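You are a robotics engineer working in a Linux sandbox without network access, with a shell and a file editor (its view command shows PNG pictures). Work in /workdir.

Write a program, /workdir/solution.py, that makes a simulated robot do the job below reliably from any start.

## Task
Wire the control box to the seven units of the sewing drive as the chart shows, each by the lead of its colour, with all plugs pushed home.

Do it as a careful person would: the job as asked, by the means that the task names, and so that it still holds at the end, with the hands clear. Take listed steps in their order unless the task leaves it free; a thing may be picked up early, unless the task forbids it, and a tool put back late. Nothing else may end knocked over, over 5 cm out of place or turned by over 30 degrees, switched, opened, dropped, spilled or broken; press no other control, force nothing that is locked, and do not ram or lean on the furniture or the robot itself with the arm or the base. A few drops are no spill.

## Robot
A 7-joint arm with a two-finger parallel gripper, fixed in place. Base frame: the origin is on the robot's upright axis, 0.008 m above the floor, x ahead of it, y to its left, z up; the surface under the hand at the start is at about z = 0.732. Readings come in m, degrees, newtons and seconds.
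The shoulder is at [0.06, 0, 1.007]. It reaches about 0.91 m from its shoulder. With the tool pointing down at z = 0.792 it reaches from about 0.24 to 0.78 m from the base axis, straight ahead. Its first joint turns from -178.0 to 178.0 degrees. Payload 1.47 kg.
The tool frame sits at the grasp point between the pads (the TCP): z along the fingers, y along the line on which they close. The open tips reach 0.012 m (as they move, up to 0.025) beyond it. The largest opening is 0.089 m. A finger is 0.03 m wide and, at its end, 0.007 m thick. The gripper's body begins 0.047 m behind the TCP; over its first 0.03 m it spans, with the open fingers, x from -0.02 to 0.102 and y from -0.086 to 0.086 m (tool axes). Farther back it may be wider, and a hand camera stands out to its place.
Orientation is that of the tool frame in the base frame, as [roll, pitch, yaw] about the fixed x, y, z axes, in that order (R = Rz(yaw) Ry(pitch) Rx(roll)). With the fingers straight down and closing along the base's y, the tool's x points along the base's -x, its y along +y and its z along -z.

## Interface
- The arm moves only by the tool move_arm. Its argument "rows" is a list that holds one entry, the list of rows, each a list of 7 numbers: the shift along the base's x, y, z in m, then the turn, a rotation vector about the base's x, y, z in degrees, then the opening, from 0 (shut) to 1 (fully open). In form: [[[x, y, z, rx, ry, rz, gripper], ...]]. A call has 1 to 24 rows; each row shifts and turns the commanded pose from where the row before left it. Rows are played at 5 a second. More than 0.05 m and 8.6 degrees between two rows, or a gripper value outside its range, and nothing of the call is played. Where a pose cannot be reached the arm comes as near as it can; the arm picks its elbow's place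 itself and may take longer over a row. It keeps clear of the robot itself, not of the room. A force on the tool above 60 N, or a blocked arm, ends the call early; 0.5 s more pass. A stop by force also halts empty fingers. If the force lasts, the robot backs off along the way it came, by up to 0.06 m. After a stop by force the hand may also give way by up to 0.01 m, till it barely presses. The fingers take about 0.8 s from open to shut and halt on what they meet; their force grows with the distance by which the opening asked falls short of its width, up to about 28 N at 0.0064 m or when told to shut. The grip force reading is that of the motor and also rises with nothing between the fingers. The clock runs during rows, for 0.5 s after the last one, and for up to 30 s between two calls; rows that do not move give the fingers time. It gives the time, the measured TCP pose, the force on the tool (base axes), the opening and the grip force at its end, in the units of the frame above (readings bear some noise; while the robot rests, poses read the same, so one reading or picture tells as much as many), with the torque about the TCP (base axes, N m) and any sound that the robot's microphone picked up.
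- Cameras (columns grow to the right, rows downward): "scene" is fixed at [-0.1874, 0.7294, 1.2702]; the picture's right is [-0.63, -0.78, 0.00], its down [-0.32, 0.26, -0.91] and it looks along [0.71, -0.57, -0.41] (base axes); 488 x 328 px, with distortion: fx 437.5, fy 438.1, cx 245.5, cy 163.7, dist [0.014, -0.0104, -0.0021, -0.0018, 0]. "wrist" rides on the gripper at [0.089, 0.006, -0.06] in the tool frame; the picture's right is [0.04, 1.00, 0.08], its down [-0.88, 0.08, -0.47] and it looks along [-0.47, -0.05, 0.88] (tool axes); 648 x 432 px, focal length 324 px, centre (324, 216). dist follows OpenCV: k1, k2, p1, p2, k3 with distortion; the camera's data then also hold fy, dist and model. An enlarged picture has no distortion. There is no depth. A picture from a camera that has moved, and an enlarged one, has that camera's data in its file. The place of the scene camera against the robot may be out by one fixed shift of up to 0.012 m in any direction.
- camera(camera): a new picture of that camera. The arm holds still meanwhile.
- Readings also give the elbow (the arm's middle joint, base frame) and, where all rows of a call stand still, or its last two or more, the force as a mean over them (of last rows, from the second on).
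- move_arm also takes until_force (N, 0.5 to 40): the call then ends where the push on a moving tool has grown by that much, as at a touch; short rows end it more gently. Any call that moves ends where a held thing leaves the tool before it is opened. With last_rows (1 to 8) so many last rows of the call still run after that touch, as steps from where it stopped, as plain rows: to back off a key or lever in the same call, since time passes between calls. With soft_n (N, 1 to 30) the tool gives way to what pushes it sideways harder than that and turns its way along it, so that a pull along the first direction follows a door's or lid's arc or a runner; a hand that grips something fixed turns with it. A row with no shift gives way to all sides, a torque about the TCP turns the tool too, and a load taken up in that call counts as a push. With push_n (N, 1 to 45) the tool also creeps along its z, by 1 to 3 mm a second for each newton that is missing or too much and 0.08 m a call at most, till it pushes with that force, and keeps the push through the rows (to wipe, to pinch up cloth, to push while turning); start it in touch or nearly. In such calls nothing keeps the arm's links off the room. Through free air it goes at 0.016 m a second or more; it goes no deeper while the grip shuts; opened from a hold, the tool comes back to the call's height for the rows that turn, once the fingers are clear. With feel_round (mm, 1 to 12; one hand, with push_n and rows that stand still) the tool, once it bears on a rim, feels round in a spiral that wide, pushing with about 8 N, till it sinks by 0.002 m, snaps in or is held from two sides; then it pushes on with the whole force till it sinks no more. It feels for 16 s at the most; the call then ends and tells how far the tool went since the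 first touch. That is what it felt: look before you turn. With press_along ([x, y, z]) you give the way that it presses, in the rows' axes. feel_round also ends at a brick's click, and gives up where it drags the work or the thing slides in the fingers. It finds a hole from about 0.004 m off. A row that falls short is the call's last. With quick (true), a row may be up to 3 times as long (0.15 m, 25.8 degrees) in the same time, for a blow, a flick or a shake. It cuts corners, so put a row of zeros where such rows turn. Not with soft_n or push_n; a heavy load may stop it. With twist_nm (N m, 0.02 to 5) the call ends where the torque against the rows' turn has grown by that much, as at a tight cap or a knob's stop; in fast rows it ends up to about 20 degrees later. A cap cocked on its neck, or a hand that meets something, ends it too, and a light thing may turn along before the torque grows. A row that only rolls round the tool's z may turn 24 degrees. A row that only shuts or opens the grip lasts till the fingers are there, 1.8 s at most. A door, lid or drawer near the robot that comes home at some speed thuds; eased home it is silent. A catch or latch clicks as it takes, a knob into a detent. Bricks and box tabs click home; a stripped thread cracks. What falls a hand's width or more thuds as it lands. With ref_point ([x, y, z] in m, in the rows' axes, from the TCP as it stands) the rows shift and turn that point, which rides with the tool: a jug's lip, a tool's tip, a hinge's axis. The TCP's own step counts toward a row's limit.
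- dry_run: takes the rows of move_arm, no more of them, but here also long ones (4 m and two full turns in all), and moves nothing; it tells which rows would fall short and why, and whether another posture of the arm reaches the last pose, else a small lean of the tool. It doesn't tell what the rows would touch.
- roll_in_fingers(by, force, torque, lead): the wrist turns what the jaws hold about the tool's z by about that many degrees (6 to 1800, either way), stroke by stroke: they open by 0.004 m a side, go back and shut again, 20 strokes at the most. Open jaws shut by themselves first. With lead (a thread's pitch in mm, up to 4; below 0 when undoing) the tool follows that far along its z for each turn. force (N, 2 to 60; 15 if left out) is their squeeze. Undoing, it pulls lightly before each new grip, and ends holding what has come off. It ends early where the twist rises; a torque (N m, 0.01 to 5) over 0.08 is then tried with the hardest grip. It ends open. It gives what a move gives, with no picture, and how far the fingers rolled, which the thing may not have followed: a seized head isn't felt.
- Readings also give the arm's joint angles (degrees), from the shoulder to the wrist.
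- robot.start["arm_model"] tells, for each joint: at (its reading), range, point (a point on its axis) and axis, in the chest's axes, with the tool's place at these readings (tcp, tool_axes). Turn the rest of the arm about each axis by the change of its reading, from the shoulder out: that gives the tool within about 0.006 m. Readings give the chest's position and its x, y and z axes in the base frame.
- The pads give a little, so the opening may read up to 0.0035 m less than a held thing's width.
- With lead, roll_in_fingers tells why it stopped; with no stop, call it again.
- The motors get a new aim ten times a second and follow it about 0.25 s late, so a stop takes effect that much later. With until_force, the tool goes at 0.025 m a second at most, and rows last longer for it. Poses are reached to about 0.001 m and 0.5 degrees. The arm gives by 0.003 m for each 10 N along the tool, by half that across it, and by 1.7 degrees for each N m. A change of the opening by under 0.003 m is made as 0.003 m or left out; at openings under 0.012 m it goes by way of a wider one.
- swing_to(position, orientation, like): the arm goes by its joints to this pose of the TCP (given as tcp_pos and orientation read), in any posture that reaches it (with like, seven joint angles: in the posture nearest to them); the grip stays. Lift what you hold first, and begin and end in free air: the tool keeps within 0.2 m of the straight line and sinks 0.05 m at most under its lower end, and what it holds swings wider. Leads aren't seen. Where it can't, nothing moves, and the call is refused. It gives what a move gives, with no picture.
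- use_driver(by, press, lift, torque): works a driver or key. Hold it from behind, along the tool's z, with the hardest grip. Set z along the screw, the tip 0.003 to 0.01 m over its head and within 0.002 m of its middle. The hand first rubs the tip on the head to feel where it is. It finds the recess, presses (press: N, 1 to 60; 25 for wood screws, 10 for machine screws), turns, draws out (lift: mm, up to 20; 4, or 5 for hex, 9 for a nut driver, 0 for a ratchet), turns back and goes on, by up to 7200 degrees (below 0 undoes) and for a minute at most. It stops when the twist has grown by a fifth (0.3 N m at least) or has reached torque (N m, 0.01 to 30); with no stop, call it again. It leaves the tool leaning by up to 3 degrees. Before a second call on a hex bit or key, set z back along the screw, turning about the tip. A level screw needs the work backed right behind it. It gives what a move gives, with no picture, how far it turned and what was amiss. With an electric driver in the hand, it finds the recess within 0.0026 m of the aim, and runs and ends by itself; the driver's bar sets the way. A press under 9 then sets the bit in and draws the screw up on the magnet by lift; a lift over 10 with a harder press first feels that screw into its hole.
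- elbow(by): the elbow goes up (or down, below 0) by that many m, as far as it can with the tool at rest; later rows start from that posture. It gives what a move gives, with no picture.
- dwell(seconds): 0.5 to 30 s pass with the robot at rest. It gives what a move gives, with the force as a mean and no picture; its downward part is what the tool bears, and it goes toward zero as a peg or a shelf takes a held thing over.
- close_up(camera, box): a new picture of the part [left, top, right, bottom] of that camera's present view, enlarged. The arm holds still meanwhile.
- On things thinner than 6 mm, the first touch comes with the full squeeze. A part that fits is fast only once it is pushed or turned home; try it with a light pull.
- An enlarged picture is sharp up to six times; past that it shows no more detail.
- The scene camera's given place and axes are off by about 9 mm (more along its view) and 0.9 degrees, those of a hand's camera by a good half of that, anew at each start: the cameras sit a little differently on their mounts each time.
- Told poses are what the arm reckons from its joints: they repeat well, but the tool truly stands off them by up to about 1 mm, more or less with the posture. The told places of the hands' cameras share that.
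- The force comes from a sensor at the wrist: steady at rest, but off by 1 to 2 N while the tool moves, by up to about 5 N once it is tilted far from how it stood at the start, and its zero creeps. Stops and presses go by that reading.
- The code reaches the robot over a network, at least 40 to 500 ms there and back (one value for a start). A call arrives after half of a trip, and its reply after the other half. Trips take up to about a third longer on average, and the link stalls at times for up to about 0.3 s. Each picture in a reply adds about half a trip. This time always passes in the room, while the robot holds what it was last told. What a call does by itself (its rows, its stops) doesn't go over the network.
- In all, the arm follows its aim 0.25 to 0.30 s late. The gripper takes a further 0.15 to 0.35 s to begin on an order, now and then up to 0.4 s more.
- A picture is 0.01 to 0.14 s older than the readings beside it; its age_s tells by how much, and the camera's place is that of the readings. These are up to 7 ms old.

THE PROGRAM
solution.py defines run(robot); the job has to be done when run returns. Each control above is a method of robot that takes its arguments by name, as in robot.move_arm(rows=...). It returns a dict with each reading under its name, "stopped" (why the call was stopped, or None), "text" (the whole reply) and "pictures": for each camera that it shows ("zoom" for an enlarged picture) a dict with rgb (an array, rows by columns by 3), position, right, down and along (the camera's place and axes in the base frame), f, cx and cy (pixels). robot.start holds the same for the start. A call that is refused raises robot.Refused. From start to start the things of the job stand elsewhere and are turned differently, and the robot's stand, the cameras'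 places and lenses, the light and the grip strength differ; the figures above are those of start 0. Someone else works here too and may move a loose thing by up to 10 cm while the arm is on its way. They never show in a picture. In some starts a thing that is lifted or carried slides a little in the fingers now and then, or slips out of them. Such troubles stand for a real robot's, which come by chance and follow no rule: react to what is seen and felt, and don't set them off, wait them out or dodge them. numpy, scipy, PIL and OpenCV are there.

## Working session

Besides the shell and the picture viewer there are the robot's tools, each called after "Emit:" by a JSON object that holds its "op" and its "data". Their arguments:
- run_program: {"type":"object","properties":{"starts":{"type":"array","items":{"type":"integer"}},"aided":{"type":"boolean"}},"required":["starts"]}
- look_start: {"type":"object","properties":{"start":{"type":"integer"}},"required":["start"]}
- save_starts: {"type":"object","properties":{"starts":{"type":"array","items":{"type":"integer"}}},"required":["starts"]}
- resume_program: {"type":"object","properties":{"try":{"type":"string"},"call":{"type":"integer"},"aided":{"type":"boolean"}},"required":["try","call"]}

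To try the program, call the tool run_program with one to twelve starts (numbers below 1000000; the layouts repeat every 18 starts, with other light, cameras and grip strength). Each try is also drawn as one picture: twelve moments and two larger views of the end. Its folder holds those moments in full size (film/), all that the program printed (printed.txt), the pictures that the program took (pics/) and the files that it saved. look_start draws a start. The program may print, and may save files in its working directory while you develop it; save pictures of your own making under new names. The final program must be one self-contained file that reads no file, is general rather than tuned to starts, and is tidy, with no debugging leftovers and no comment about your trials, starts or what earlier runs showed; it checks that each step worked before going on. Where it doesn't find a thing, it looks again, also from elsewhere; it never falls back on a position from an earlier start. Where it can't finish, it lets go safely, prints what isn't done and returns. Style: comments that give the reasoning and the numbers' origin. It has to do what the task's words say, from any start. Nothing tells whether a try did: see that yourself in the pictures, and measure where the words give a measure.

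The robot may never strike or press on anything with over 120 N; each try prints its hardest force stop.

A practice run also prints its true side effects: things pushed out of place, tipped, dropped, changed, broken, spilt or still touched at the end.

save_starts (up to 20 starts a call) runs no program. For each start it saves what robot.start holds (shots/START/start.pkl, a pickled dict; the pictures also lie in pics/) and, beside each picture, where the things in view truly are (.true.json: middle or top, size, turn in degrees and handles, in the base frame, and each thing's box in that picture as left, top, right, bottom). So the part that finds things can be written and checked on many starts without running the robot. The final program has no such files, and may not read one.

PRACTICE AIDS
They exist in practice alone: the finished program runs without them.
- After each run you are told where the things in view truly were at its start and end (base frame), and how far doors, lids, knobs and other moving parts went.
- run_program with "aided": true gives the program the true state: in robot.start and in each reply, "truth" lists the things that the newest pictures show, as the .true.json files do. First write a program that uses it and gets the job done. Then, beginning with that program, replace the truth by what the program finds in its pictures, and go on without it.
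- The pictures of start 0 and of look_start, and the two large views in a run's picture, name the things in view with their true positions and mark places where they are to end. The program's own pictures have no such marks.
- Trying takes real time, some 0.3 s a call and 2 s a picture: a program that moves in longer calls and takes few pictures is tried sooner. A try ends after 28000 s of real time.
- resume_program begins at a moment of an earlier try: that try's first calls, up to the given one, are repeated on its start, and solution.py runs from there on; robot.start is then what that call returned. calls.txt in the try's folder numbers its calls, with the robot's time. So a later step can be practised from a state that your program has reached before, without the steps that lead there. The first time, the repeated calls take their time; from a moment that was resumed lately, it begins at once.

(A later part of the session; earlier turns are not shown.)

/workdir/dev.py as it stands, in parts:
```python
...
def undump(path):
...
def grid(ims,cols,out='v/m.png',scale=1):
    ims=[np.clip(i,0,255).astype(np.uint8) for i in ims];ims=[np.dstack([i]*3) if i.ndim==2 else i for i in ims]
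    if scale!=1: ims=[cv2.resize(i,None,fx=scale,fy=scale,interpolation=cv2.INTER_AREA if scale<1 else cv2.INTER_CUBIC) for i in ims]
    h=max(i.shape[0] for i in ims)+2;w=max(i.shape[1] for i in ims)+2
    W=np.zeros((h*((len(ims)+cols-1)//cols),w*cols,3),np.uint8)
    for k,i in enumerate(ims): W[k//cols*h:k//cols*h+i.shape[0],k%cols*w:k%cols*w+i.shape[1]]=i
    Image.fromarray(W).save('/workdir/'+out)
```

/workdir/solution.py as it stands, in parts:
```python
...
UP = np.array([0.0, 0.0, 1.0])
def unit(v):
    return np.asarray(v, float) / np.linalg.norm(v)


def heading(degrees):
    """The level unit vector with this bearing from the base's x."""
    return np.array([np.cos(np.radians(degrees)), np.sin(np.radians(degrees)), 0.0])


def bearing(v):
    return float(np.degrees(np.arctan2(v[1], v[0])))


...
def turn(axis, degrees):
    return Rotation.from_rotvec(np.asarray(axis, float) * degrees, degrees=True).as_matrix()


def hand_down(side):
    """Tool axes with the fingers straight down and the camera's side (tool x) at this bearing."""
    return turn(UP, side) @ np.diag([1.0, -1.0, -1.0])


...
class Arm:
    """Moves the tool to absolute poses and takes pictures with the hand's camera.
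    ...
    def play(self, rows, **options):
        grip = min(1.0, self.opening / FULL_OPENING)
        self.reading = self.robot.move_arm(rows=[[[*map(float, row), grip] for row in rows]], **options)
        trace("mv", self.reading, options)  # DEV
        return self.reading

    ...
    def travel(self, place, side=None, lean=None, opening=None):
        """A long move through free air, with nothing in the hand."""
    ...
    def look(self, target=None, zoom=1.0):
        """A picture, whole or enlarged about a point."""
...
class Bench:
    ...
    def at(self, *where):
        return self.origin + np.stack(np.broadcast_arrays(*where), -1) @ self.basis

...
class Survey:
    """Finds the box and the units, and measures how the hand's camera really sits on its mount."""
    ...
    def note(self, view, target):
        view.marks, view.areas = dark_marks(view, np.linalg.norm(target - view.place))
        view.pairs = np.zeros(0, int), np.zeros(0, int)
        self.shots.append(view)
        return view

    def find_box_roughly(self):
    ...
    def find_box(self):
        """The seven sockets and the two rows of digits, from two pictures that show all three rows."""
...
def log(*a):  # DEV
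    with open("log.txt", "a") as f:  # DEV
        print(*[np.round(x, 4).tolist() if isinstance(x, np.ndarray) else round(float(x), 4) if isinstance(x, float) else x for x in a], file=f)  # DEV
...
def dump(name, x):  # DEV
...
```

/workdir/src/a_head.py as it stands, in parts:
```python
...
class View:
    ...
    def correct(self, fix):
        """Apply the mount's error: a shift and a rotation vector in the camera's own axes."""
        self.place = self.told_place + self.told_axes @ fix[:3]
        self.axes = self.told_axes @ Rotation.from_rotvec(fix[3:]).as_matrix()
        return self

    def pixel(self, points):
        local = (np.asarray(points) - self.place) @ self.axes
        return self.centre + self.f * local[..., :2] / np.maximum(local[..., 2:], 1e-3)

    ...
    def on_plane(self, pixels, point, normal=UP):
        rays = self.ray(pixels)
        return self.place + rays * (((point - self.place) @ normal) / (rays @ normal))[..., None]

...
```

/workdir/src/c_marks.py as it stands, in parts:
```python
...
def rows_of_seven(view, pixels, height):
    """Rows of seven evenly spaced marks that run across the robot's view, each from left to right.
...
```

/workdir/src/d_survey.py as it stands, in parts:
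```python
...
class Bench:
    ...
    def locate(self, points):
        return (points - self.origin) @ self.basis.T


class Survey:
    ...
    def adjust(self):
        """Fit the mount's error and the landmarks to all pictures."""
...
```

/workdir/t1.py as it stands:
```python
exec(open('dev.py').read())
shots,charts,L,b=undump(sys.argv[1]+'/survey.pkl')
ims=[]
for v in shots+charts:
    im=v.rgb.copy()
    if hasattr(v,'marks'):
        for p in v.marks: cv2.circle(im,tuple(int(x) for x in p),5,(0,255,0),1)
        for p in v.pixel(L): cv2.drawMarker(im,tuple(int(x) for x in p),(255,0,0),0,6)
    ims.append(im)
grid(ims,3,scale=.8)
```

View /workdir/v/m.png

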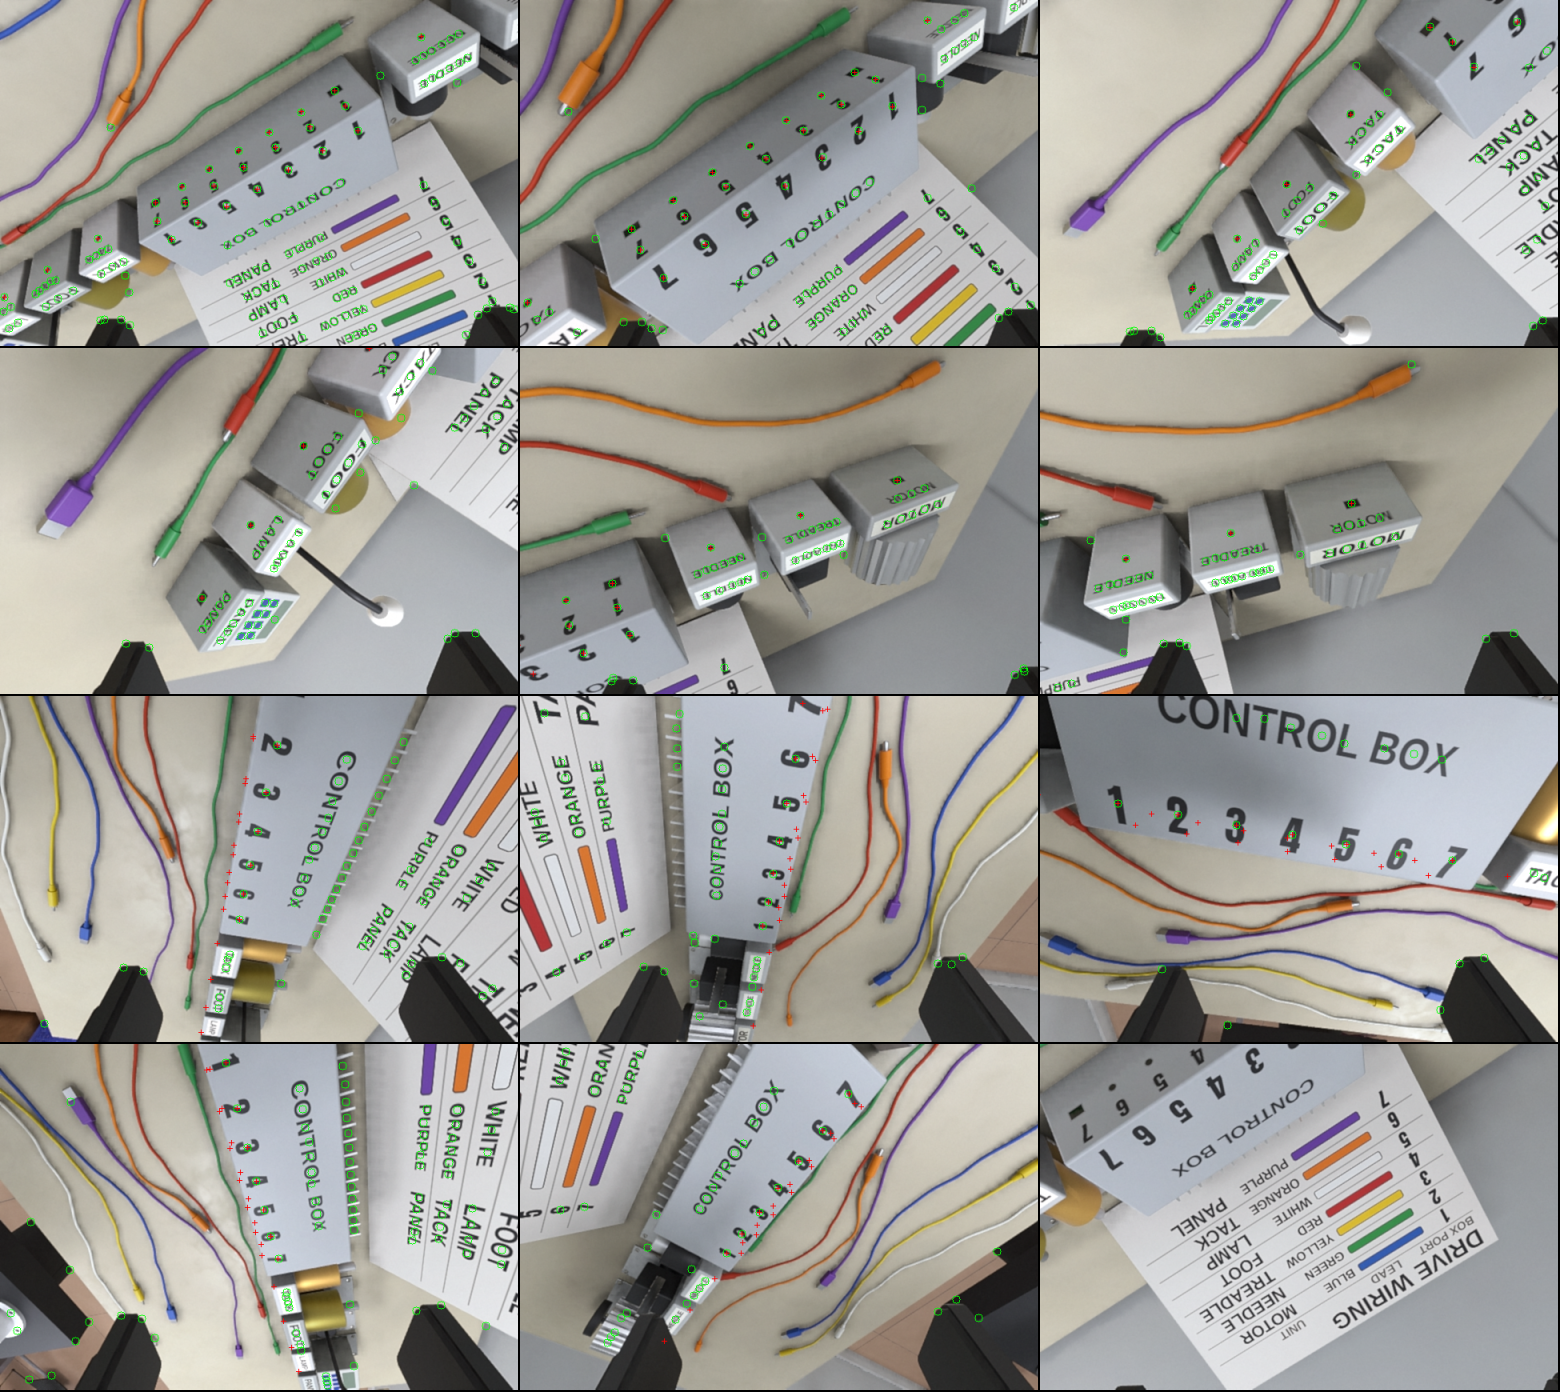

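```bash
cd /workdir && cut -c1-230 runs/011_start16/log.txt | sed -n 1,75p; python t1.py runs/011_start16
```

```text
    mv 2.7 [0.4385, -0.0784, 1.0472] [-155.3, 2.7, -157.4] F [0.2, -0.3, 0.1] w 0.0888 [-81, -66, 54, 134, 41, 72, 114]   
    swing 5.2 [0.4389, -0.0782, 1.0475] [-155.3, 2.8, -157.5] F [0.1, -0.3, 0.0] w 0.0888 [-34, -34, 28, 137, -6, 58, 152]   
    mv 6.3 [0.4389, -0.0784, 1.0475] [-155.3, 2.8, -157.4] F [0.3, -0.3, 0.0] w 0.0888 [-35, -34, 28, 137, -5, 58, 152]   
    mv 9.1 [0.5822, 0.0861, 0.9897] [-143.4, 0.8, -150.5] F [0.0, -0.3, 0.0] w 0.0888 [-84, -28, 97, 114, -9, 52, 172]   
    swing 10.7 [0.582, 0.086, 0.9901] [-143.6, 0.6, -150.6] F [-0.1, -0.4, -0.1] w 0.0888 [-84, -52, 87, 114, 22, 55, 149]   
    mv 11.7 [0.582, 0.086, 0.9901] [-143.6, 0.6, -150.6] F [0.0, -0.2, -0.1] w 0.0888 [-84, -52, 87, 114, 22, 55, 149]   
box rows 3
    mv 13.8 [0.6294, -0.0049, 0.9584] [-161.3, 10.0, -139.4] F [0.0, 0.0, -0.4] w 0.0888 [-106, -29, 101, 115, 31, 42, 122]   
    swing 17.3 [0.6303, -0.0044, 0.9581] [-161.5, 10.1, -139.3] F [0.1, 0.0, 0.2] w 0.0888 [20, 8, -19, 116, -9, 37, 149]   
    mv 18.4 [0.6302, -0.0044, 0.9583] [-161.5, 10.1, -139.3] F [0.1, 0.0, 0.1] w 0.0888 [20, 8, -19, 116, -9, 37, 149]   
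box rows 3
    mv 21.3 [0.5597, 0.0398, 1.071] [-140.0, 23.5, -145.8] F [0.3, -0.1, -0.5] w 0.0888 [-41, -28, 48, 135, -15, 29, 176]   
    swing 23.0 [0.5599, 0.0393, 1.0717] [-140.1, 23.9, -146.0] F [0.1, -0.2, -0.2] w 0.0888 [-59, -43, 63, 135, 20, 30, 150]   
    mv 24.0 [0.5599, 0.0392, 1.0716] [-140.1, 23.9, -145.9] F [0.0, 0.1, -0.2] w 0.0888 [-59, -43, 62, 135, 20, 30, 150]   
    mv 26.5 [0.5432, 0.2346, 0.9702] [-148.2, 10.6, -125.8] F [0.5, -0.2, 0.3] w 0.0888 [-62, -36, 88, 125, 19, 34, 148]   
    swing 27.9 [0.5428, 0.2344, 0.9706] [-148.2, 10.7, -125.8] F [0.3, -0.2, -0.1] w 0.0888 [-63, -49, 86, 124, 38, 40, 135]   
    mv 28.9 [0.5427, 0.2346, 0.9705] [-148.2, 10.7, -125.8] F [0.3, -0.3, -0.1] w 0.0888 [-63, -49, 86, 124, 38, 40, 135]   
    mv 31.3 [0.6025, 0.3577, 0.9119] [-139.4, 2.8, -127.0] F [0.3, -0.2, -0.3] w 0.0888 [-84, -68, 102, 90, 33, 53, 153]   
    swing 37.0 [0.602, 0.3575, 0.9125] [-139.6, 3.0, -127.0] F [-0.2, -0.4, -0.3] w 0.0888 [88, 49, -60, 92, 2, 47, 171]   
    mv 38.0 [0.6021, 0.3572, 0.9122] [-139.6, 3.0, -127.0] F [-0.1, -0.2, -0.2] w 0.0888 [88, 49, -60, 92, 2, 47, 171]   
    mv 42.1 [0.5293, -0.153, 0.9696] [-147.3, 9.8, -167.0] F [0.2, -0.2, 0.1] w 0.0888 [90, 35, -104, 135, 15, 32, 148]   
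    swing 46.7 [0.5293, -0.1519, 0.9691] [-147.2, 9.8, -166.9] F [0.4, -0.2, 0.1] w 0.0888 [-86, -28, 72, 136, 0, 31, 159]   
    mv 47.7 [0.5293, -0.1519, 0.9693] [-147.3, 9.9, -166.9] F [0.2, -0.2, 0.0] w 0.0888 [-86, -28, 72, 136, 0, 31, 159]   
    mv 50.0 [0.5573, -0.2842, 0.9278] [-157.0, 17.2, -166.8] F [-0.4, 0.2, -0.2] w 0.0888 [-152, -14, 123, 126, 12, 19, 135]   
    swing 54.0 [0.5572, -0.285, 0.9279] [-157.2, 17.2, -167.0] F [0.1, 0.0, 0.2] w 0.0888 [2, 9, -31, 126, -6, 19, 148]   
    mv 55.0 [0.5571, -0.2849, 0.928] [-157.2, 17.3, -167.0] F [-0.1, 0.2, 0.2] w 0.0888 [2, 9, -31, 126, -6, 19, 148]   
    mv 59.0 [0.6885, -0.0184, 1.003] [-179.9, 0.1, -92.0] F [0.0, -0.2, 0.2] w 0.0888 [4, 33, -9, 66, 5, 81, 88]   
circle []
    mv 64.8 [0.6973, -0.012, 1.0026] [179.8, -0.1, 68.1] F [0.1, -0.1, 0.1] w 0.0888 [-11, 36, 16, 62, -9, 83, -65]   
    mv 66.4 [0.6989, -0.0107, 1.0038] [179.7, 0.0, 89.7] F [0.2, -0.2, 0.1] w 0.0888 [-12, 36, 20, 62, -12, 83, -85]   
circle []
    mv 70.3 [0.6696, -0.0202, 0.9324] [-179.9, 0.0, -1.4] F [0.2, -0.1, 0.1] w 0.0888 [-5, 29, 4, 83, -2, 68, 1]   
circle [np.float64(0.019761241247031106)]
    mv 73.5 [0.6952, -0.0317, 1.033] [-179.8, 0.1, -66.2] F [-0.1, -0.2, 0.2] w 0.0888 [0, 36, -6, 56, 4, 88, 62]   
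circle [np.float64(0.014436851879457192)]
    mv 78.5 [0.7058, -0.0026, 1.0328] [179.9, 0.0, 63.8] F [-0.3, 0.0, -0.6] w 0.0888 [-7, 40, 14, 50, -9, 91, -60]   
circle []
    mv 81.7 [0.6934, -0.0209, 0.9932] [180.0, -0.1, -1.2] F [0.0, 0.1, 0.2] w 0.0888 [-4, 34, 3, 66, -2, 80, 0]   
circle [np.float64(0.02043277911483927)]
adjust [21, 21, 0, 0, 0, 0, 0, 0, 7, 7, 0, 7] [11.3156, 4.3689, -14.2587, -4.3105, 5.1821, -34.3073] 2.5646
adjust [20, 21, 0, 0, 0, 0, 6, 5, 7, 7, 5, 7] [12.0257, 2.9705, -10.7194, -2.5588, 2.5876, -27.4141] 2.475
adjust [18, 20, 1, 1, 0, 0, 6, 6, 4, 7, 5, 7] [12.9097, 3.5411, -12.2718, -2.4254, -2.8097, -18.7936] 1.855
[0.1038, -0.0001, 0.0437] []
[0.0693, 0.0, 0.044] [14]
[0.0347, 0.0, 0.0443] [13, 14]
[0.0001, -0.0, 0.0446] [29, 29]
[-0.0345, 0.0001, 0.0449] [28, 28]
[-0.0692, 0.0001, 0.0451] [29, 28]
[-0.1041, -0.0001, 0.045] [103, 102]
[0.27, -0.0028, 0.0448] [14, 13]
origin [0.6701, -0.0032, 0.7474] -4.3194
    mv 85.9 [0.5536, 0.3443, 0.9753] [179.9, 0.0, -4.4] F [-0.1, 0.0, 0.4] w 0.0888 [26, 26, 12, 81, -6, 73, 43]   
    mv 89.4 [0.5282, 0.0145, 0.9758] [180.0, -0.1, -4.5] F [-0.1, 0.3, 0.2] w 0.0888 [3, -1, -1, 116, 0, 64, 6]   
    mv 92.9 [0.504, -0.3138, 0.9751] [-179.9, 0.0, -4.4] F [0.1, 0.0, 0.0] w 0.0888 [-19, 15, -18, 98, 5, 68, -34]   
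```

View /workdir/v/m.png

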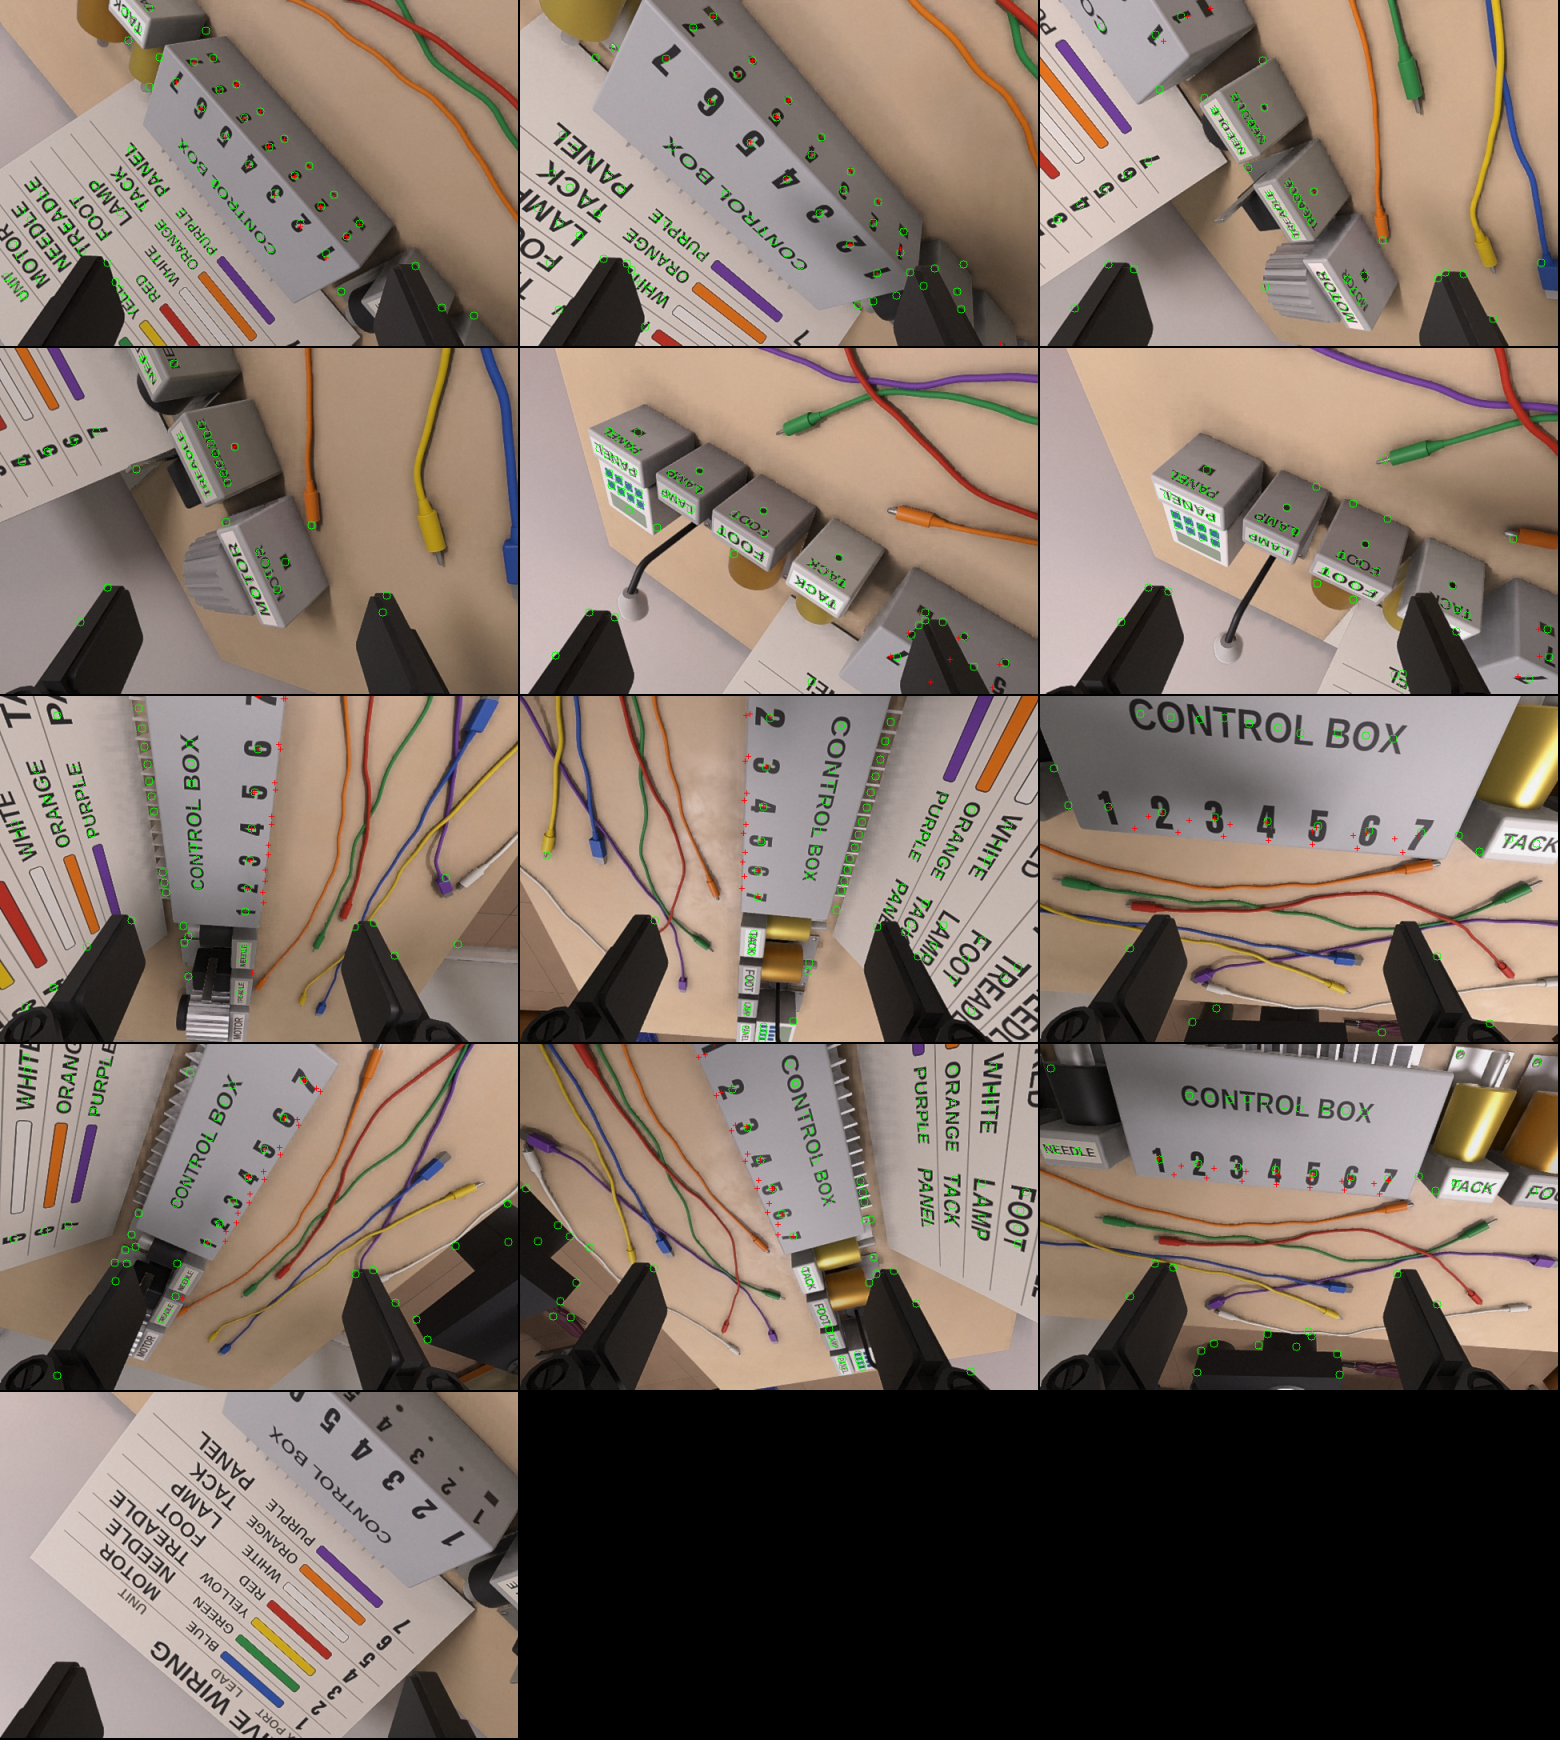

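```bash
cd /workdir && cat runs/011_start16/pics/0[01]*zoom.json | head -60; cat > t2.py <<'E'
exec(open('dev.py').read())
import types
shots,charts,L,b=undump(sys.argv[1]+'/survey0.pkl')
s=object.__new__(Survey);s.shots,s.charts,s.landmarks,s.bench=shots,charts,L,b;s.arm=types.SimpleNamespace(fix=np.zeros(6))
s.adjust()
for v in shots:
    if len(v.pairs[0]):
        P=s.landmarks[v.pairs[0]];r=(v.pixel(P)-v.marks[v.pairs[1]])/v.f*np.linalg.norm(P-v.place,axis=1)[:,None]*1e3
        print(v.f,v.centre,np.round(r.T,1))
print(s.bench.locate(s.landmarks))
E
python t2.py runs/011_start16
```

```text
{"position": [0.4901, 0.07, 1.0407], "right": [-0.3903, 0.6847, -0.6155], "down": [0.5299, 0.7137, 0.458], "along": [0.7529, -0.1474, -0.6415], "f": 429.9, "cx": 325.4, "cy": 274.9, "age_s": 0.077}{"position": [0.548, -0.0568, 1.0006], "right": [-0.575, 0.7445, -0.3392], "down": [0.403, 0.6186, 0.6745], "along": [0.7121, 0.251, -0.6557], "f": 429.9, "cx": 325.4, "cy": 277.7, "age_s": 0.091}adjust [21, 21, 0, 0, 0, 0, 0, 0, 7, 7, 0, 7] [11.3156, 4.3689, -14.2587, -4.3105, 5.1821, -34.3072] 2.5646
429.9 [325.4 274.9] [[-0.2 -0.2 -0.2 -0.2 -0.1 -0.1  0.  -0.3 -0.3 -0.2 -0.2 -0.1 -0.   0.1 -0.1 -0.1 -0.2 -0.2 -0.1 -0.1  0. ]
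 [ 1.   0.9  0.8  0.5  0.3  0.1 -0.1  0.8  0.7  0.5  0.4  0.2  0.  -0.2  3.6  2.4  1.5  0.6  0.3  0.1  0. ]]
429.9 [325.4 277.7] [[ 0.2  0.2  0.2  0.2  0.1  0.1 -0.   0.2  0.2  0.2  0.2  0.1  0.  -0.1  0.2  0.2  0.1  0.  -0.   0.1  0.1]
 [-1.4 -1.  -0.8 -0.5 -0.3 -0.1  0.1 -1.4 -1.  -0.7 -0.4 -0.2 -0.   0.2  0.8  0.1 -0.1 -0.5 -0.4 -0.   0.3]]
337.8 [317.4 238. ] [[ 1.9  0.9  0.  -0.4 -0.8 -1.2 -1.1]
 [ 0.2  0.3  0.5  0.5  0.6  0.6  0.6]]
337.8 [316.3 238. ] [[ 0.2  0.2  0.2  0.2  0.1 -0.   0.1]
 [-0.8 -0.6 -0.3 -0.5 -0.5 -0.5 -1.1]]
337.8 [317.4 238. ] [[-0.1 -0.2 -0.3 -0.1 -0.1  0.1  0.7]
 [-0.9 -0.6 -0.3 -0.2 -0.1 -0.1 -0.1]]
[[ 0.1048 -0.0001  0.0436]
 [ 0.07    0.      0.044 ]
 [ 0.0351  0.      0.0443]
 [ 0.0002  0.      0.0446]
 [-0.0348  0.0001  0.045 ]
 [-0.07    0.0001  0.0451]
 [-0.1054 -0.0001  0.045 ]
 [ 0.1045  0.0003  0.068 ]
 [ 0.0703  0.0003  0.068 ]
 [ 0.0353  0.0003  0.0682]
 [ 0.0003  0.0003  0.0686]
 [-0.0343  0.0001  0.0687]
 [-0.0694 -0.0001  0.0684]
 [-0.1052 -0.0003  0.0699]
 [ 0.1069 -0.0199  0.0834]
 [ 0.0719 -0.019   0.0831]
 [ 0.036  -0.0186  0.0833]
 [ 0.0003 -0.0187  0.0832]
 [-0.0345 -0.0187  0.0833]
 [-0.0695 -0.0183  0.0836]
 [-0.1051 -0.0205  0.0838]]
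```

```bash
cd /workdir && cat > t3.py <<'E'
exec(open('dev.py').read())
import types
shots,charts,L,b=undump(sys.argv[1]+'/survey0.pkl')
use=[i for i,v in enumerate(shots) if len(v.pairs[0])]
for drop in use:
    s=object.__new__(Survey);s.shots,s.charts,s.landmarks,s.bench=[shots[i] for i in use if i!=drop],charts,L,b;s.arm=types.SimpleNamespace(fix=np.zeros(6))
    print(drop,end=' ');s.adjust()
for v in shots: print(v.told_place,v.f,v.centre)
E
python t3.py runs/011_start16; cat runs/011_start16/pics/000_wrist.json; ls runs/011_start16/pics; sed -n 1,14p runs/011_start16/calls.txt | cut -c1-200
```

```text
0 adjust [21, 7, 7, 7] [9.0211, 6.2863, -5.6784, 9.0389, 7.912, -7.3254] 0.2766
1 adjust [21, 7, 7, 7] [6.7874, 4.5492, -2.1826, 7.2722, 24.475, -32.1177] 1.3955
8 adjust [21, 21, 7, 7] [10.7965, 4.7869, -19.9284, -6.8495, 8.3067, -38.3634] 2.2431
9 adjust [21, 21, 7, 7] [10.5446, -1.4308, -2.55, -14.5298, 9.1255, -35.3715] 1.9638
11 adjust [21, 21, 7, 7] [10.8283, 3.5044, -12.5469, -7.366, 6.3042, -36.0343] 2.6366
[0.4901 0.07   1.0407] 429.9 [325.4 274.9]
[ 0.548  -0.0568  1.0006] 429.9 [325.4 277.7]
[0.4646 0.1724 1.0075] 459.8 [322.5 280.5]
[0.5205 0.3065 0.957 ] 367.8 [324.  259.2]
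[ 0.43   -0.1464  1.0072] 459.8 [324.  280.5]
[ 0.4552 -0.2898  0.9569] 367.8 [325.2 259.2]
[ 0.6909 -0.1061  1.0629] 337.8 [315.2 238. ]
[0.6935 0.0769 1.0634] 337.8 [318.5 238. ]
[ 0.7571 -0.0169  0.9932] 337.8 [317.4 238. ]
[ 0.7355 -0.1097  1.093 ] 337.8 [316.3 238. ]
[0.7393 0.0784 1.0928] 337.8 [317.4 238. ]
[ 0.781  -0.0169  1.0535] 337.8 [317.4 238. ]
{"position": [0.2941, -0.1091, 1.1814], "right": [-0.0088, 0.9996, -0.0296], "down": [0.8166, 0.0243, 0.5768], "along": [0.5772, -0.0191, -0.8164], "f": 306.5, "cx": 324.0, "cy": 216.0, "age_s": 0.099}000_scene.json
000_scene.png
000_wrist.json
000_wrist.png
005_wrist.json
005_wrist.png
010_zoom.json
010_zoom.png
015_zoom.json
015_zoom.png
020_zoom.json
020_zoom.png
025_zoom.json
025_zoom.png
030_zoom.json
030_zoom.png
036_zoom.json
036_zoom.png
041_zoom.json
041_zoom.png
044_zoom.json
044_zoom.png
048_zoom.json
048_zoom.png
051_zoom.json
051_zoom.png
053_zoom.json
053_zoom.png
056_zoom.json
056_zoom.png
058_zoom.json
058_zoom.png
061_wrist.json
061_wrist.png
062_zoom.json
062_zoom.png
064_wrist.json
064_wrist.png
065_zoom.json
065_zoom.png
068_wrist.json
068_wrist.png
069_zoom.json
069_zoom.png
070_scene.json
070_scene.png
1 2.7 s move_arm
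2 5.2 s swing_to
3 6.3 s move_arm
4 6.5 s camera
5 9.1 s move_arm
6 10.7 s swing_to
7 11.7 s move_arm
8 11.9 s close_up
9 13.8 s move_arm
10 17.3 s swing_to
11 18.4 s move_arm
12 18.7 s close_up
13 21.3 s move_arm
14 23.0 s swing_to
```

```bash
cd /workdir && cat > t3.py <<'E'
exec(open('dev.py').read())
import types
shots,charts,L,b=undump(sys.argv[1]+'/survey0.pkl')
use=[i for i,v in enumerate(shots) if len(v.pairs[0])]
drop=0
s=object.__new__(Survey);s.shots,s.charts,s.landmarks,s.bench=[shots[i] for i in use if i!=drop],charts,L,b;s.arm=types.SimpleNamespace(fix=np.zeros(6))
s.adjust()
print(s.bench.locate(s.landmarks))
v=shots[0].correct(s.arm.fix)
print(np.round((v.pixel(s.landmarks)-v.marks[v.pairs[1]]).T,1))
im=v.rgb.copy();im=cv2.resize(im,None,fx=2,fy=2,interpolation=cv2.INTER_CUBIC)
for k,p in enumerate(v.marks[v.pairs[1]]*2): cv2.putText(im,str(k),tuple(int(x) for x in p),0,.5,(0,255,0),1)
for p in v.pixel(s.landmarks)*2: cv2.drawMarker(im,tuple(int(x) for x in p),(255,0,0),0,8)
grid([im],1)
E
python t3.py runs/011_start16
```

```text
adjust [21, 7, 7, 7] [9.0211, 6.2863, -5.6784, 9.0389, 7.912, -7.3254] 0.2766
[[ 0.101   0.0003  0.0452]
 [ 0.0675  0.0002  0.0448]
 [ 0.0339 -0.      0.0445]
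 [ 0.0002 -0.0003  0.0441]
 [-0.0337 -0.0003  0.044 ]
 [-0.0675 -0.0001  0.0442]
 [-0.1013  0.0003  0.0447]
 [ 0.1005  0.0002  0.0688]
 [ 0.0675 -0.      0.0679]
 [ 0.0338 -0.0002  0.0674]
 [-0.0001 -0.0005  0.0671]
 [-0.0335 -0.0006  0.0669]
 [-0.0672 -0.0004  0.0667]
 [-0.1013  0.0001  0.069 ]
 [ 0.1022 -0.0194  0.081 ]
 [ 0.0686 -0.0189  0.081 ]
 [ 0.0342 -0.0186  0.081 ]
 [ 0.0001 -0.0188  0.081 ]
 [-0.0334 -0.0187  0.0808]
 [-0.0673 -0.0184  0.0809]
 [-0.1016 -0.0203  0.0808]]
[[-3.7 -3.4 -3.2 -2.9 -2.7 -2.7 -2.9 -4.  -3.6 -3.2 -2.9 -2.7 -2.7 -3.  -2.1 -2.4 -2.3 -2.3 -2.1 -2.2 -2.1]
 [ 2.3  2.2  2.3  2.3  2.2  2.   1.8  2.3  2.3  2.3  2.4  2.3  2.1  1.8  3.7  3.3  3.1  2.7  2.5  2.2  2.2]]
```

View /workdir/v/m.png

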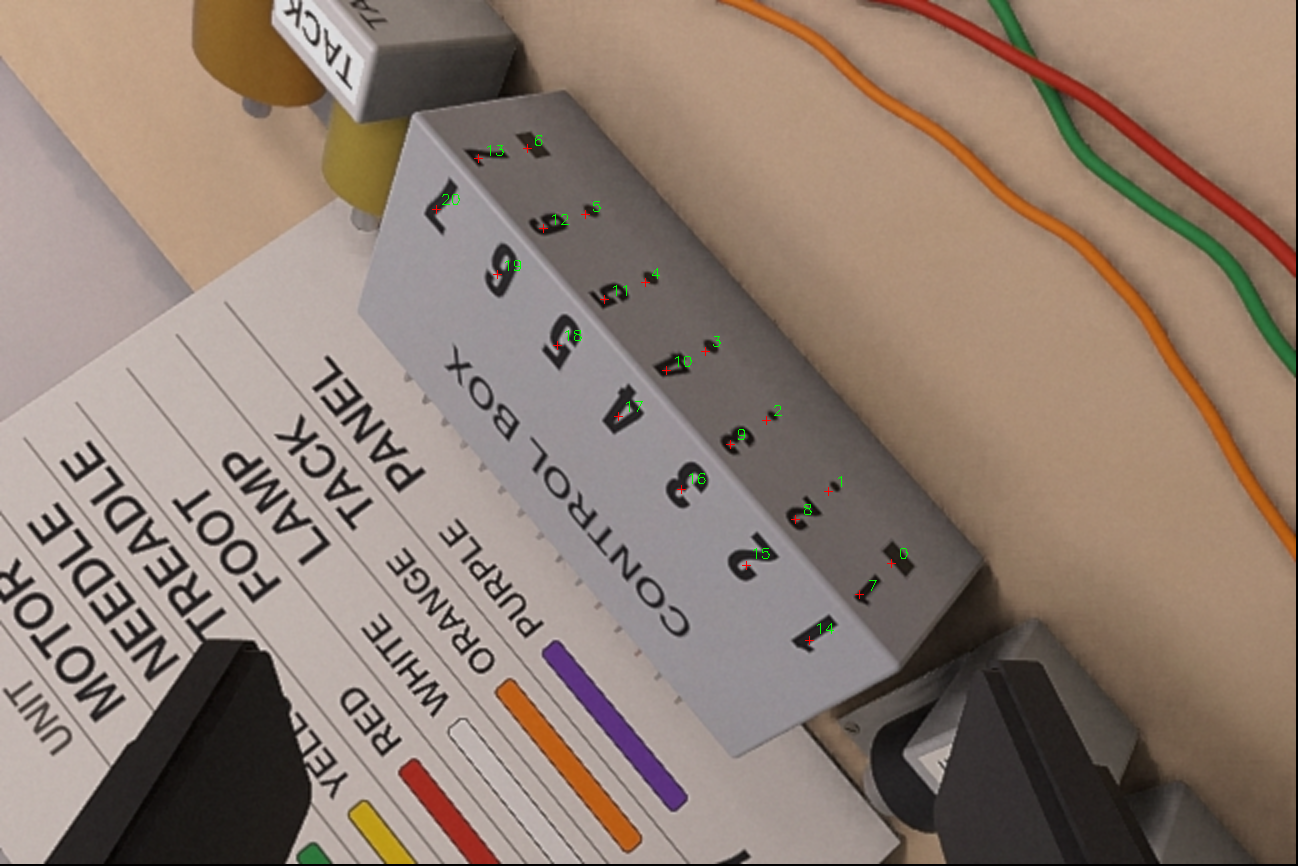

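```bash
cd /workdir && cat > e8.py <<'E'
def run(robot):
    arm=Arm(robot)
    s=Survey(arm);s.find_box_roughly();s.find_box();b=s.bench
    mid=b.at(0,0,.06)
    out=[]
    def snap():
        v=s.note(arm.look(mid,1.4),mid);v.joints=arm.reading['joint angles'];v.tcp=arm.place;v.R=arm.axes;out.append(v)
    for side,lean in ((145,15),(100,30),(-100,30),(-145,15)):
        az=bearing(mid);L=np.cross(heading(az),UP)*lean
        off,ax=arm.mount
        R=turn(L,1)@hand_down(az+side)
        eye=mid-R@ax@unit((0,-.14,1))*.30
        arm.travel(eye-R@off,az+side,L);snap()
        j=arm.reading['joint angles']
        for j1,j3 in ((60,-60),(-60,60),(0,0)):
            try:
                arm.reading=robot.swing_to(position=arm.aim.tolist(),orientation=Rotation.from_matrix(arm.aim_axes).as_euler("xyz", degrees=True).tolist(),like=[j[0]+j1,-20 if j1 else j[1],j3,j[3],0,j[5],j[6]])
                arm.play([[0]*6]);snap()
            except robot.Refused as e: log('refused',str(e))
    dump('post',(out,s.landmarks,b,robot.start['arm_model']))
E
cat src/*.py e8.py > solution.py
```

```text
(no output)
```

Emit:
{"op": "run_program", "data": {"starts": [16], "aided": true}}

```text
start 16: the program ran to its end; ended at 85 s after 58 calls; force stops 0; side effects: none; picture: runs/012_start16/film.png
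truly, at the start (base frame, m): blue lead middle [0.516, 0.164, 0.752]; blue plug middle [0.558, 0.417, 0.755], turned -9.0 degrees; blue plug middle [0.465, -0.089, 0.755], turned 169.0 degrees; green lead middle [0.545, -0.027, 0.752]; green plug middle [0.585, 0.225, 0.755], turned -14.0 degrees; green plug middle [0.579, -0.265, 0.755], turned -140.0 degrees; yellow lead middle [0.505, 0.15, 0.753]; yellow plug middle [0.597, 0.387, 0.755], turned -6.0 degrees; yellow plug middle [0.4, -0.084, 0.755], turned 147.0 degrees; red lead middle [0.542, -0.091, 0.754]; red plug middle [0.552, 0.158, 0.755], turned -8.0 degrees; red plug middle [0.446, -0.311, 0.755], turned 136.0 degrees; white lead middle [0.367, -0.142, 0.752]; white plug middle [0.393, 0.1, 0.755], turned -29.0 degrees; white plug middle [0.422, -0.388, 0.755], turned -170.0 degrees; orange lead middle [0.604, 0.1, 0.752]
truly, at the end (base frame, m): blue lead middle [0.516, 0.164, 0.752]; blue plug middle [0.558, 0.417, 0.755], turned -9.0 degrees; blue plug middle [0.465, -0.089, 0.755], turned 169.0 degrees; green lead middle [0.545, -0.027, 0.752]; green plug middle [0.585, 0.225, 0.755], turned -14.0 degrees; green plug middle [0.579, -0.265, 0.755], turned -140.0 degrees; yellow lead middle [0.505, 0.15, 0.753]; yellow plug middle [0.597, 0.387, 0.755], turned -6.0 degrees; yellow plug middle [0.4, -0.084, 0.755], turned 147.0 degrees; red lead middle [0.542, -0.091, 0.754]; red plug middle [0.552, 0.158, 0.755], turned -8.0 degrees; red plug middle [0.446, -0.311, 0.755], turned 136.0 degrees; white lead middle [0.367, -0.142, 0.752]; white plug middle [0.393, 0.1, 0.755], turned -29.0 degrees; orange lead middle [0.604, 0.1, 0.752]; orange plug middle [0.68, 0.338, 0.755], turned -24.0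 degrees
```

```bash
cd /workdir && grep -v '^    ' runs/012_start16/log.txt | cut -c1-200; cat > t4.py <<'E'
exec(open('dev.py').read())
out,L,b,model=undump('runs/012_start16/post.pkl')
mid=b.at(0,0,.06)
ref=None
for i,v in enumerate(out):
    rows=rows_of_seven(v,v.marks,mid[2])
    rows.sort(key=lambda row: -b.locate(v.on_plane(v.marks[row], mid))[:, 1].mean())
    if len(rows)!=3: print(i,len(rows));continue
    px=v.marks[np.concatenate(rows)]
    d=(v.pixel(L)-px)/v.f*300
    P=b.locate(v.on_plane(px[:7],L[3])).mean(0)*1e3
    print(i,np.round(v.joints),np.round(d.mean(0),2),np.round(d[0]-d[6],2),np.round(P,1))
print(model)
E
python t4.py
```

```text
box rows 3
box rows 3
0 [  10.   -0.   -6.  116.   -1.   49. -140.] [ 5.22 12.09] [-1.27  3.23] [ 2.1 15.5 44.2]
1 [  10.   -0.   -6.  116.   -1.   49. -140.] [ 5.3  11.92] [-1.27  3.19] [ 1.9 15.4 44.2]
2 [  10.   -0.   -6.  116.   -1.   49. -140.] [ 5.29 11.9 ] [-1.24  3.19] [ 1.9 15.4 44.2]
3 [  10.   -0.   -6.  116.   -1.   49. -140.] [ 5.37 11.87] [-1.34  3.2 ] [ 1.8 15.4 44.2]
4 [  7.  -9.  -2. 135.  -7.  25. -88.] [13.66 12.44] [3.88 6.61] [11.7 18.8 44.2]
5 [ 44. -11. -38. 134. -21.  26. -78.] [13.75 12.69] [3.77 6.51] [12.  19.  44.2]
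6 [ -37.  -12.   42.  135.   10.   24. -101.] [14.4  12.32] [4.53 6.42] [11.6 19.4 44.2]
7 [  3.  -9.   2. 135.  -6.  25. -89.] [13.91 12.32] [4.11 6.34] [11.7 18.9 44.2]
8 [-24. -12.  17. 139.  16.  24.  82.] [ 4.35 -5.08] [-1.65  0.37] [ 7.  -5.9 44.2]
9 [ 24. -14. -32. 139.  -9.  23. 100.] [ 4.77 -5.35] [-1.58  0.16] [ 7.5 -6.4 44.2]
10 [-46. -15.  39. 138.  28.  26.  73.] [ 4.21 -5.09] [-1.79  0.37] [ 6.9 -5.7 44.2]
11 [-14. -12.   7. 139.  11.  23.  86.] [ 4.33 -5.03] [-1.71  0.15] [ 6.9 -5.9 44.2]
12 [-18.  -3.  15. 119.   2.  49. 141.] [0.07 1.55] [-1.   -1.98] [-1.4  1.1 44.2]
13 [ 42.  -4. -45. 119.  -3.  48. 144.] [-0.11  1.44] [-0.63 -2.16] [-1.2  1.1 44.2]
14 [-65.  -5.  60. 119.   7.  48. 138.] [-0.01  2.12] [-0.74 -1.67] [-1.9  1.7 44.2]
15 [-17.  -2.  13. 119.   2.  49. 141.] [0.19 1.5 ] [-0.95 -1.94] [-1.5  1.  44.2]
{'at': [-93.28, -47.35, 44.38, 113.96, 31.57, 101.73, 127.57], 'range': [[-175.0, 175.0], [-116.0, 118.0], [-175.0, 175.0], [-3.0, 181.0], [-175.0, 175.0], [-95.0, 178.0], [-175.0, 175.0]], 'point': [[0.06, 0.0, 0.0], [0.06, 0.0, 0.0], [0.0723, 0.2151, 0.1985], [0.1075, 0.1877, 0.2261], [0.3357, -0.0428, 0.3609], [0.3357, -0.0428, 0.3609], [0.3818, -0.1034, 0.2641]], 'axis': [[0.0, 0.0, 1.0], [0.9984, -0.0573, 0.0], [0.0421, 0.7343, 0.6775], [0.7406, 0.4322, -0.5144], [0.5957, -0.7765, 0.2052], [0.7937, 0.6083, -0.0024], [-0.0007, -0.003, -1.0]], 'slides': [False, False, False, False, False, False, False], 'tcp': [0.3817, -0.1038, 0.1143], 'tool_axes': [[-1.0, 0.0018, 0.0007], [0.0018, 1.0, -0.003], [-0.0007, -0.003, -1.0]]}
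```

```bash
cd /workdir && cat > t4.py <<'E'
exec(open('dev.py').read())
import types
out,L,b,model=undump('runs/012_start16/post.pkl')
shots,charts,L0,b0=undump('runs/011_start16/survey0.pkl')
mid=b.at(0,0,.06)
for i,v in enumerate(out):
    rows=rows_of_seven(v,v.marks,mid[2])
    rows.sort(key=lambda row: -b.locate(v.on_plane(v.marks[row], mid))[:, 1].mean())
    v.pairs=np.arange(21),np.concatenate(rows)
s=object.__new__(Survey);s.shots,s.charts,s.landmarks,s.bench=[out[i] for i in (0,4,8,12)],[],L,b;s.arm=types.SimpleNamespace(fix=np.zeros(6))
s.adjust()
print(s.bench.locate(s.landmarks)[[0,3,6,7,10,13,14,17,20]],s.bench.origin)
for v in out+shots:
    if len(v.pairs[0]):
        v.correct(s.arm.fix)
        P=s.landmarks[v.pairs[0]];r=(v.pixel(P)-v.marks[v.pairs[1]])/v.f*np.linalg.norm(P-v.place,axis=1)[:,None]*1e3
        print(v.f,np.round(r.mean(0),2),np.round(r.std(0),2))
E
python t4.py
```

```text
adjust [21, 21, 21, 21] [9.0934, 0.5115, 31.5206, 7.7657, 0.1565, 4.3012] 0.47
[[ 0.0897 -0.0001  0.0447]
 [ 0.     -0.      0.0445]
 [-0.0896 -0.0001  0.0442]
 [ 0.089   0.0001  0.0657]
 [-0.0004  0.      0.0651]
 [-0.0897  0.0001  0.0659]
 [ 0.0889 -0.016   0.0784]
 [-0.0005 -0.0157  0.078 ]
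 [-0.0896 -0.0169  0.0779]] [ 0.6727 -0.0038  0.7519]
429.9 [-0.01  0.19] [0.03 0.05]
429.9 [ 0.04 -0.02] [0.04 0.04]
429.9 [ 0.04 -0.03] [0.03 0.04]
429.9 [ 0.13 -0.02] [0.04 0.04]
429.9 [-0.03 -0.07] [0.05 0.02]
429.9 [0.09 0.13] [0.08 0.07]
429.9 [ 0.54 -0.46] [0.11 0.13]
429.9 [ 0.12 -0.22] [0.04 0.09]
429.9 [-0.04  0.01] [0.03 0.02]
429.9 [ 0.44 -0.15] [0.08 0.12]
429.9 [-0.06  0.04] [0.06 0.03]
429.9 [0.06 0.26] [0.04 0.05]
429.9 [ 0.09 -0.09] [0.05 0.04]
429.9 [ 0.1  -0.16] [0.07 0.1 ]
429.9 [0.18 0.4 ] [0.1  0.14]
429.9 [ 0.24 -0.1 ] [0.04 0.03]
429.9 [-0.23 -1.53] [0.12 0.37]
429.9 [ 3.08 -3.28] [1.97 2.25]
337.8 [-1.76 -3.05] [5.96 0.58]
337.8 [ 2.98 -4.27] [0.31 0.41]
337.8 [ 0.05 -2.69] [1.66 0.14]
```

```bash
cd /workdir && cat >> t4.py <<'E'
print()
for extra in ([1,8,9,11],[0,1,8,9,11]):
  s.shots=[out[i] for i in (0,4,8,12)]+[shots[i] for i in extra];s.arm.fix=np.zeros(6);s.landmarks=L
  s.adjust()
  print(s.bench.locate(s.landmarks)[[0,3,6,7,10,13,14,17,20]],s.bench.origin)
  for v in out[::4]+shots:
    if len(v.pairs[0]):
        v.correct(s.arm.fix)
        P=s.landmarks[v.pairs[0]];r=(v.pixel(P)-v.marks[v.pairs[1]])/v.f*np.linalg.norm(P-v.place,axis=1)[:,None]*1e3
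        print(v.f,np.round(r.mean(0),2),np.round(r.std(0),2))
E
python t4.py | tail -42
```

```text
337.8 [-1.76 -3.05] [5.96 0.58]
337.8 [ 2.98 -4.27] [0.31 0.41]
337.8 [ 0.05 -2.69] [1.66 0.14]

adjust [21, 21, 21, 21, 21, 7, 7, 7] [9.1367, 6.1332, -5.7999, 7.4419, 6.6435, -7.5093] 0.8034
[[ 0.1023 -0.0001  0.0443]
 [-0.     -0.      0.0445]
 [-0.1023 -0.0001  0.0447]
 [ 0.1018 -0.      0.0681]
 [-0.0003  0.      0.0679]
 [-0.1022  0.0001  0.0694]
 [ 0.1018 -0.0181  0.0828]
 [-0.0002 -0.0177  0.0829]
 [-0.1019 -0.0194  0.0828]] [ 0.6722 -0.0028  0.7494]
429.9 [-0.03  0.16] [0.08 0.06]
429.9 [-0.05 -0.36] [0.05 0.11]
429.9 [0.01 0.25] [0.07 0.11]
429.9 [ 0.06 -0.06] [0.09 0.05]
429.9 [-1.74  1.9 ] [0.14 0.32]
429.9 [-0.13  0.04] [0.09 0.14]
337.8 [ 0.12 -0.03] [0.08 0.04]
337.8 [ 0.2  -0.23] [0.07 0.04]
337.8 [0.2  0.02] [0.11 0.03]
adjust [21, 21, 21, 21, 21, 21, 7, 7, 7] [9.7168, 5.2324, -3.9398, 5.4995, 4.6981, -10.3063] 2.8821
[[ 0.1016 -0.      0.044 ]
 [-0.     -0.      0.0445]
 [-0.1015 -0.      0.0449]
 [ 0.1012  0.0001  0.0677]
 [-0.0002 -0.      0.0677]
 [-0.1014  0.      0.0694]
 [ 0.1011 -0.0178  0.0824]
 [-0.0002 -0.0176  0.0825]
 [-0.101  -0.0195  0.0823]] [ 0.6721 -0.003   0.7496]
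429.9 [-0.03  0.13] [0.12 0.15]
429.9 [-0.05 -0.33] [0.08 0.21]
429.9 [0.13 0.11] [0.07 0.08]
429.9 [ 0.11 -0.17] [0.12 0.06]
429.9 [-1.52  1.64] [0.09 0.38]
429.9 [-0.   -0.03] [0.14 0.19]
337.8 [-0.01  0.02] [0.22 0.08]
337.8 [ 0.48 -0.49] [0.12 0.14]
337.8 [ 0.28 -0.06] [0.1  0.06]
```

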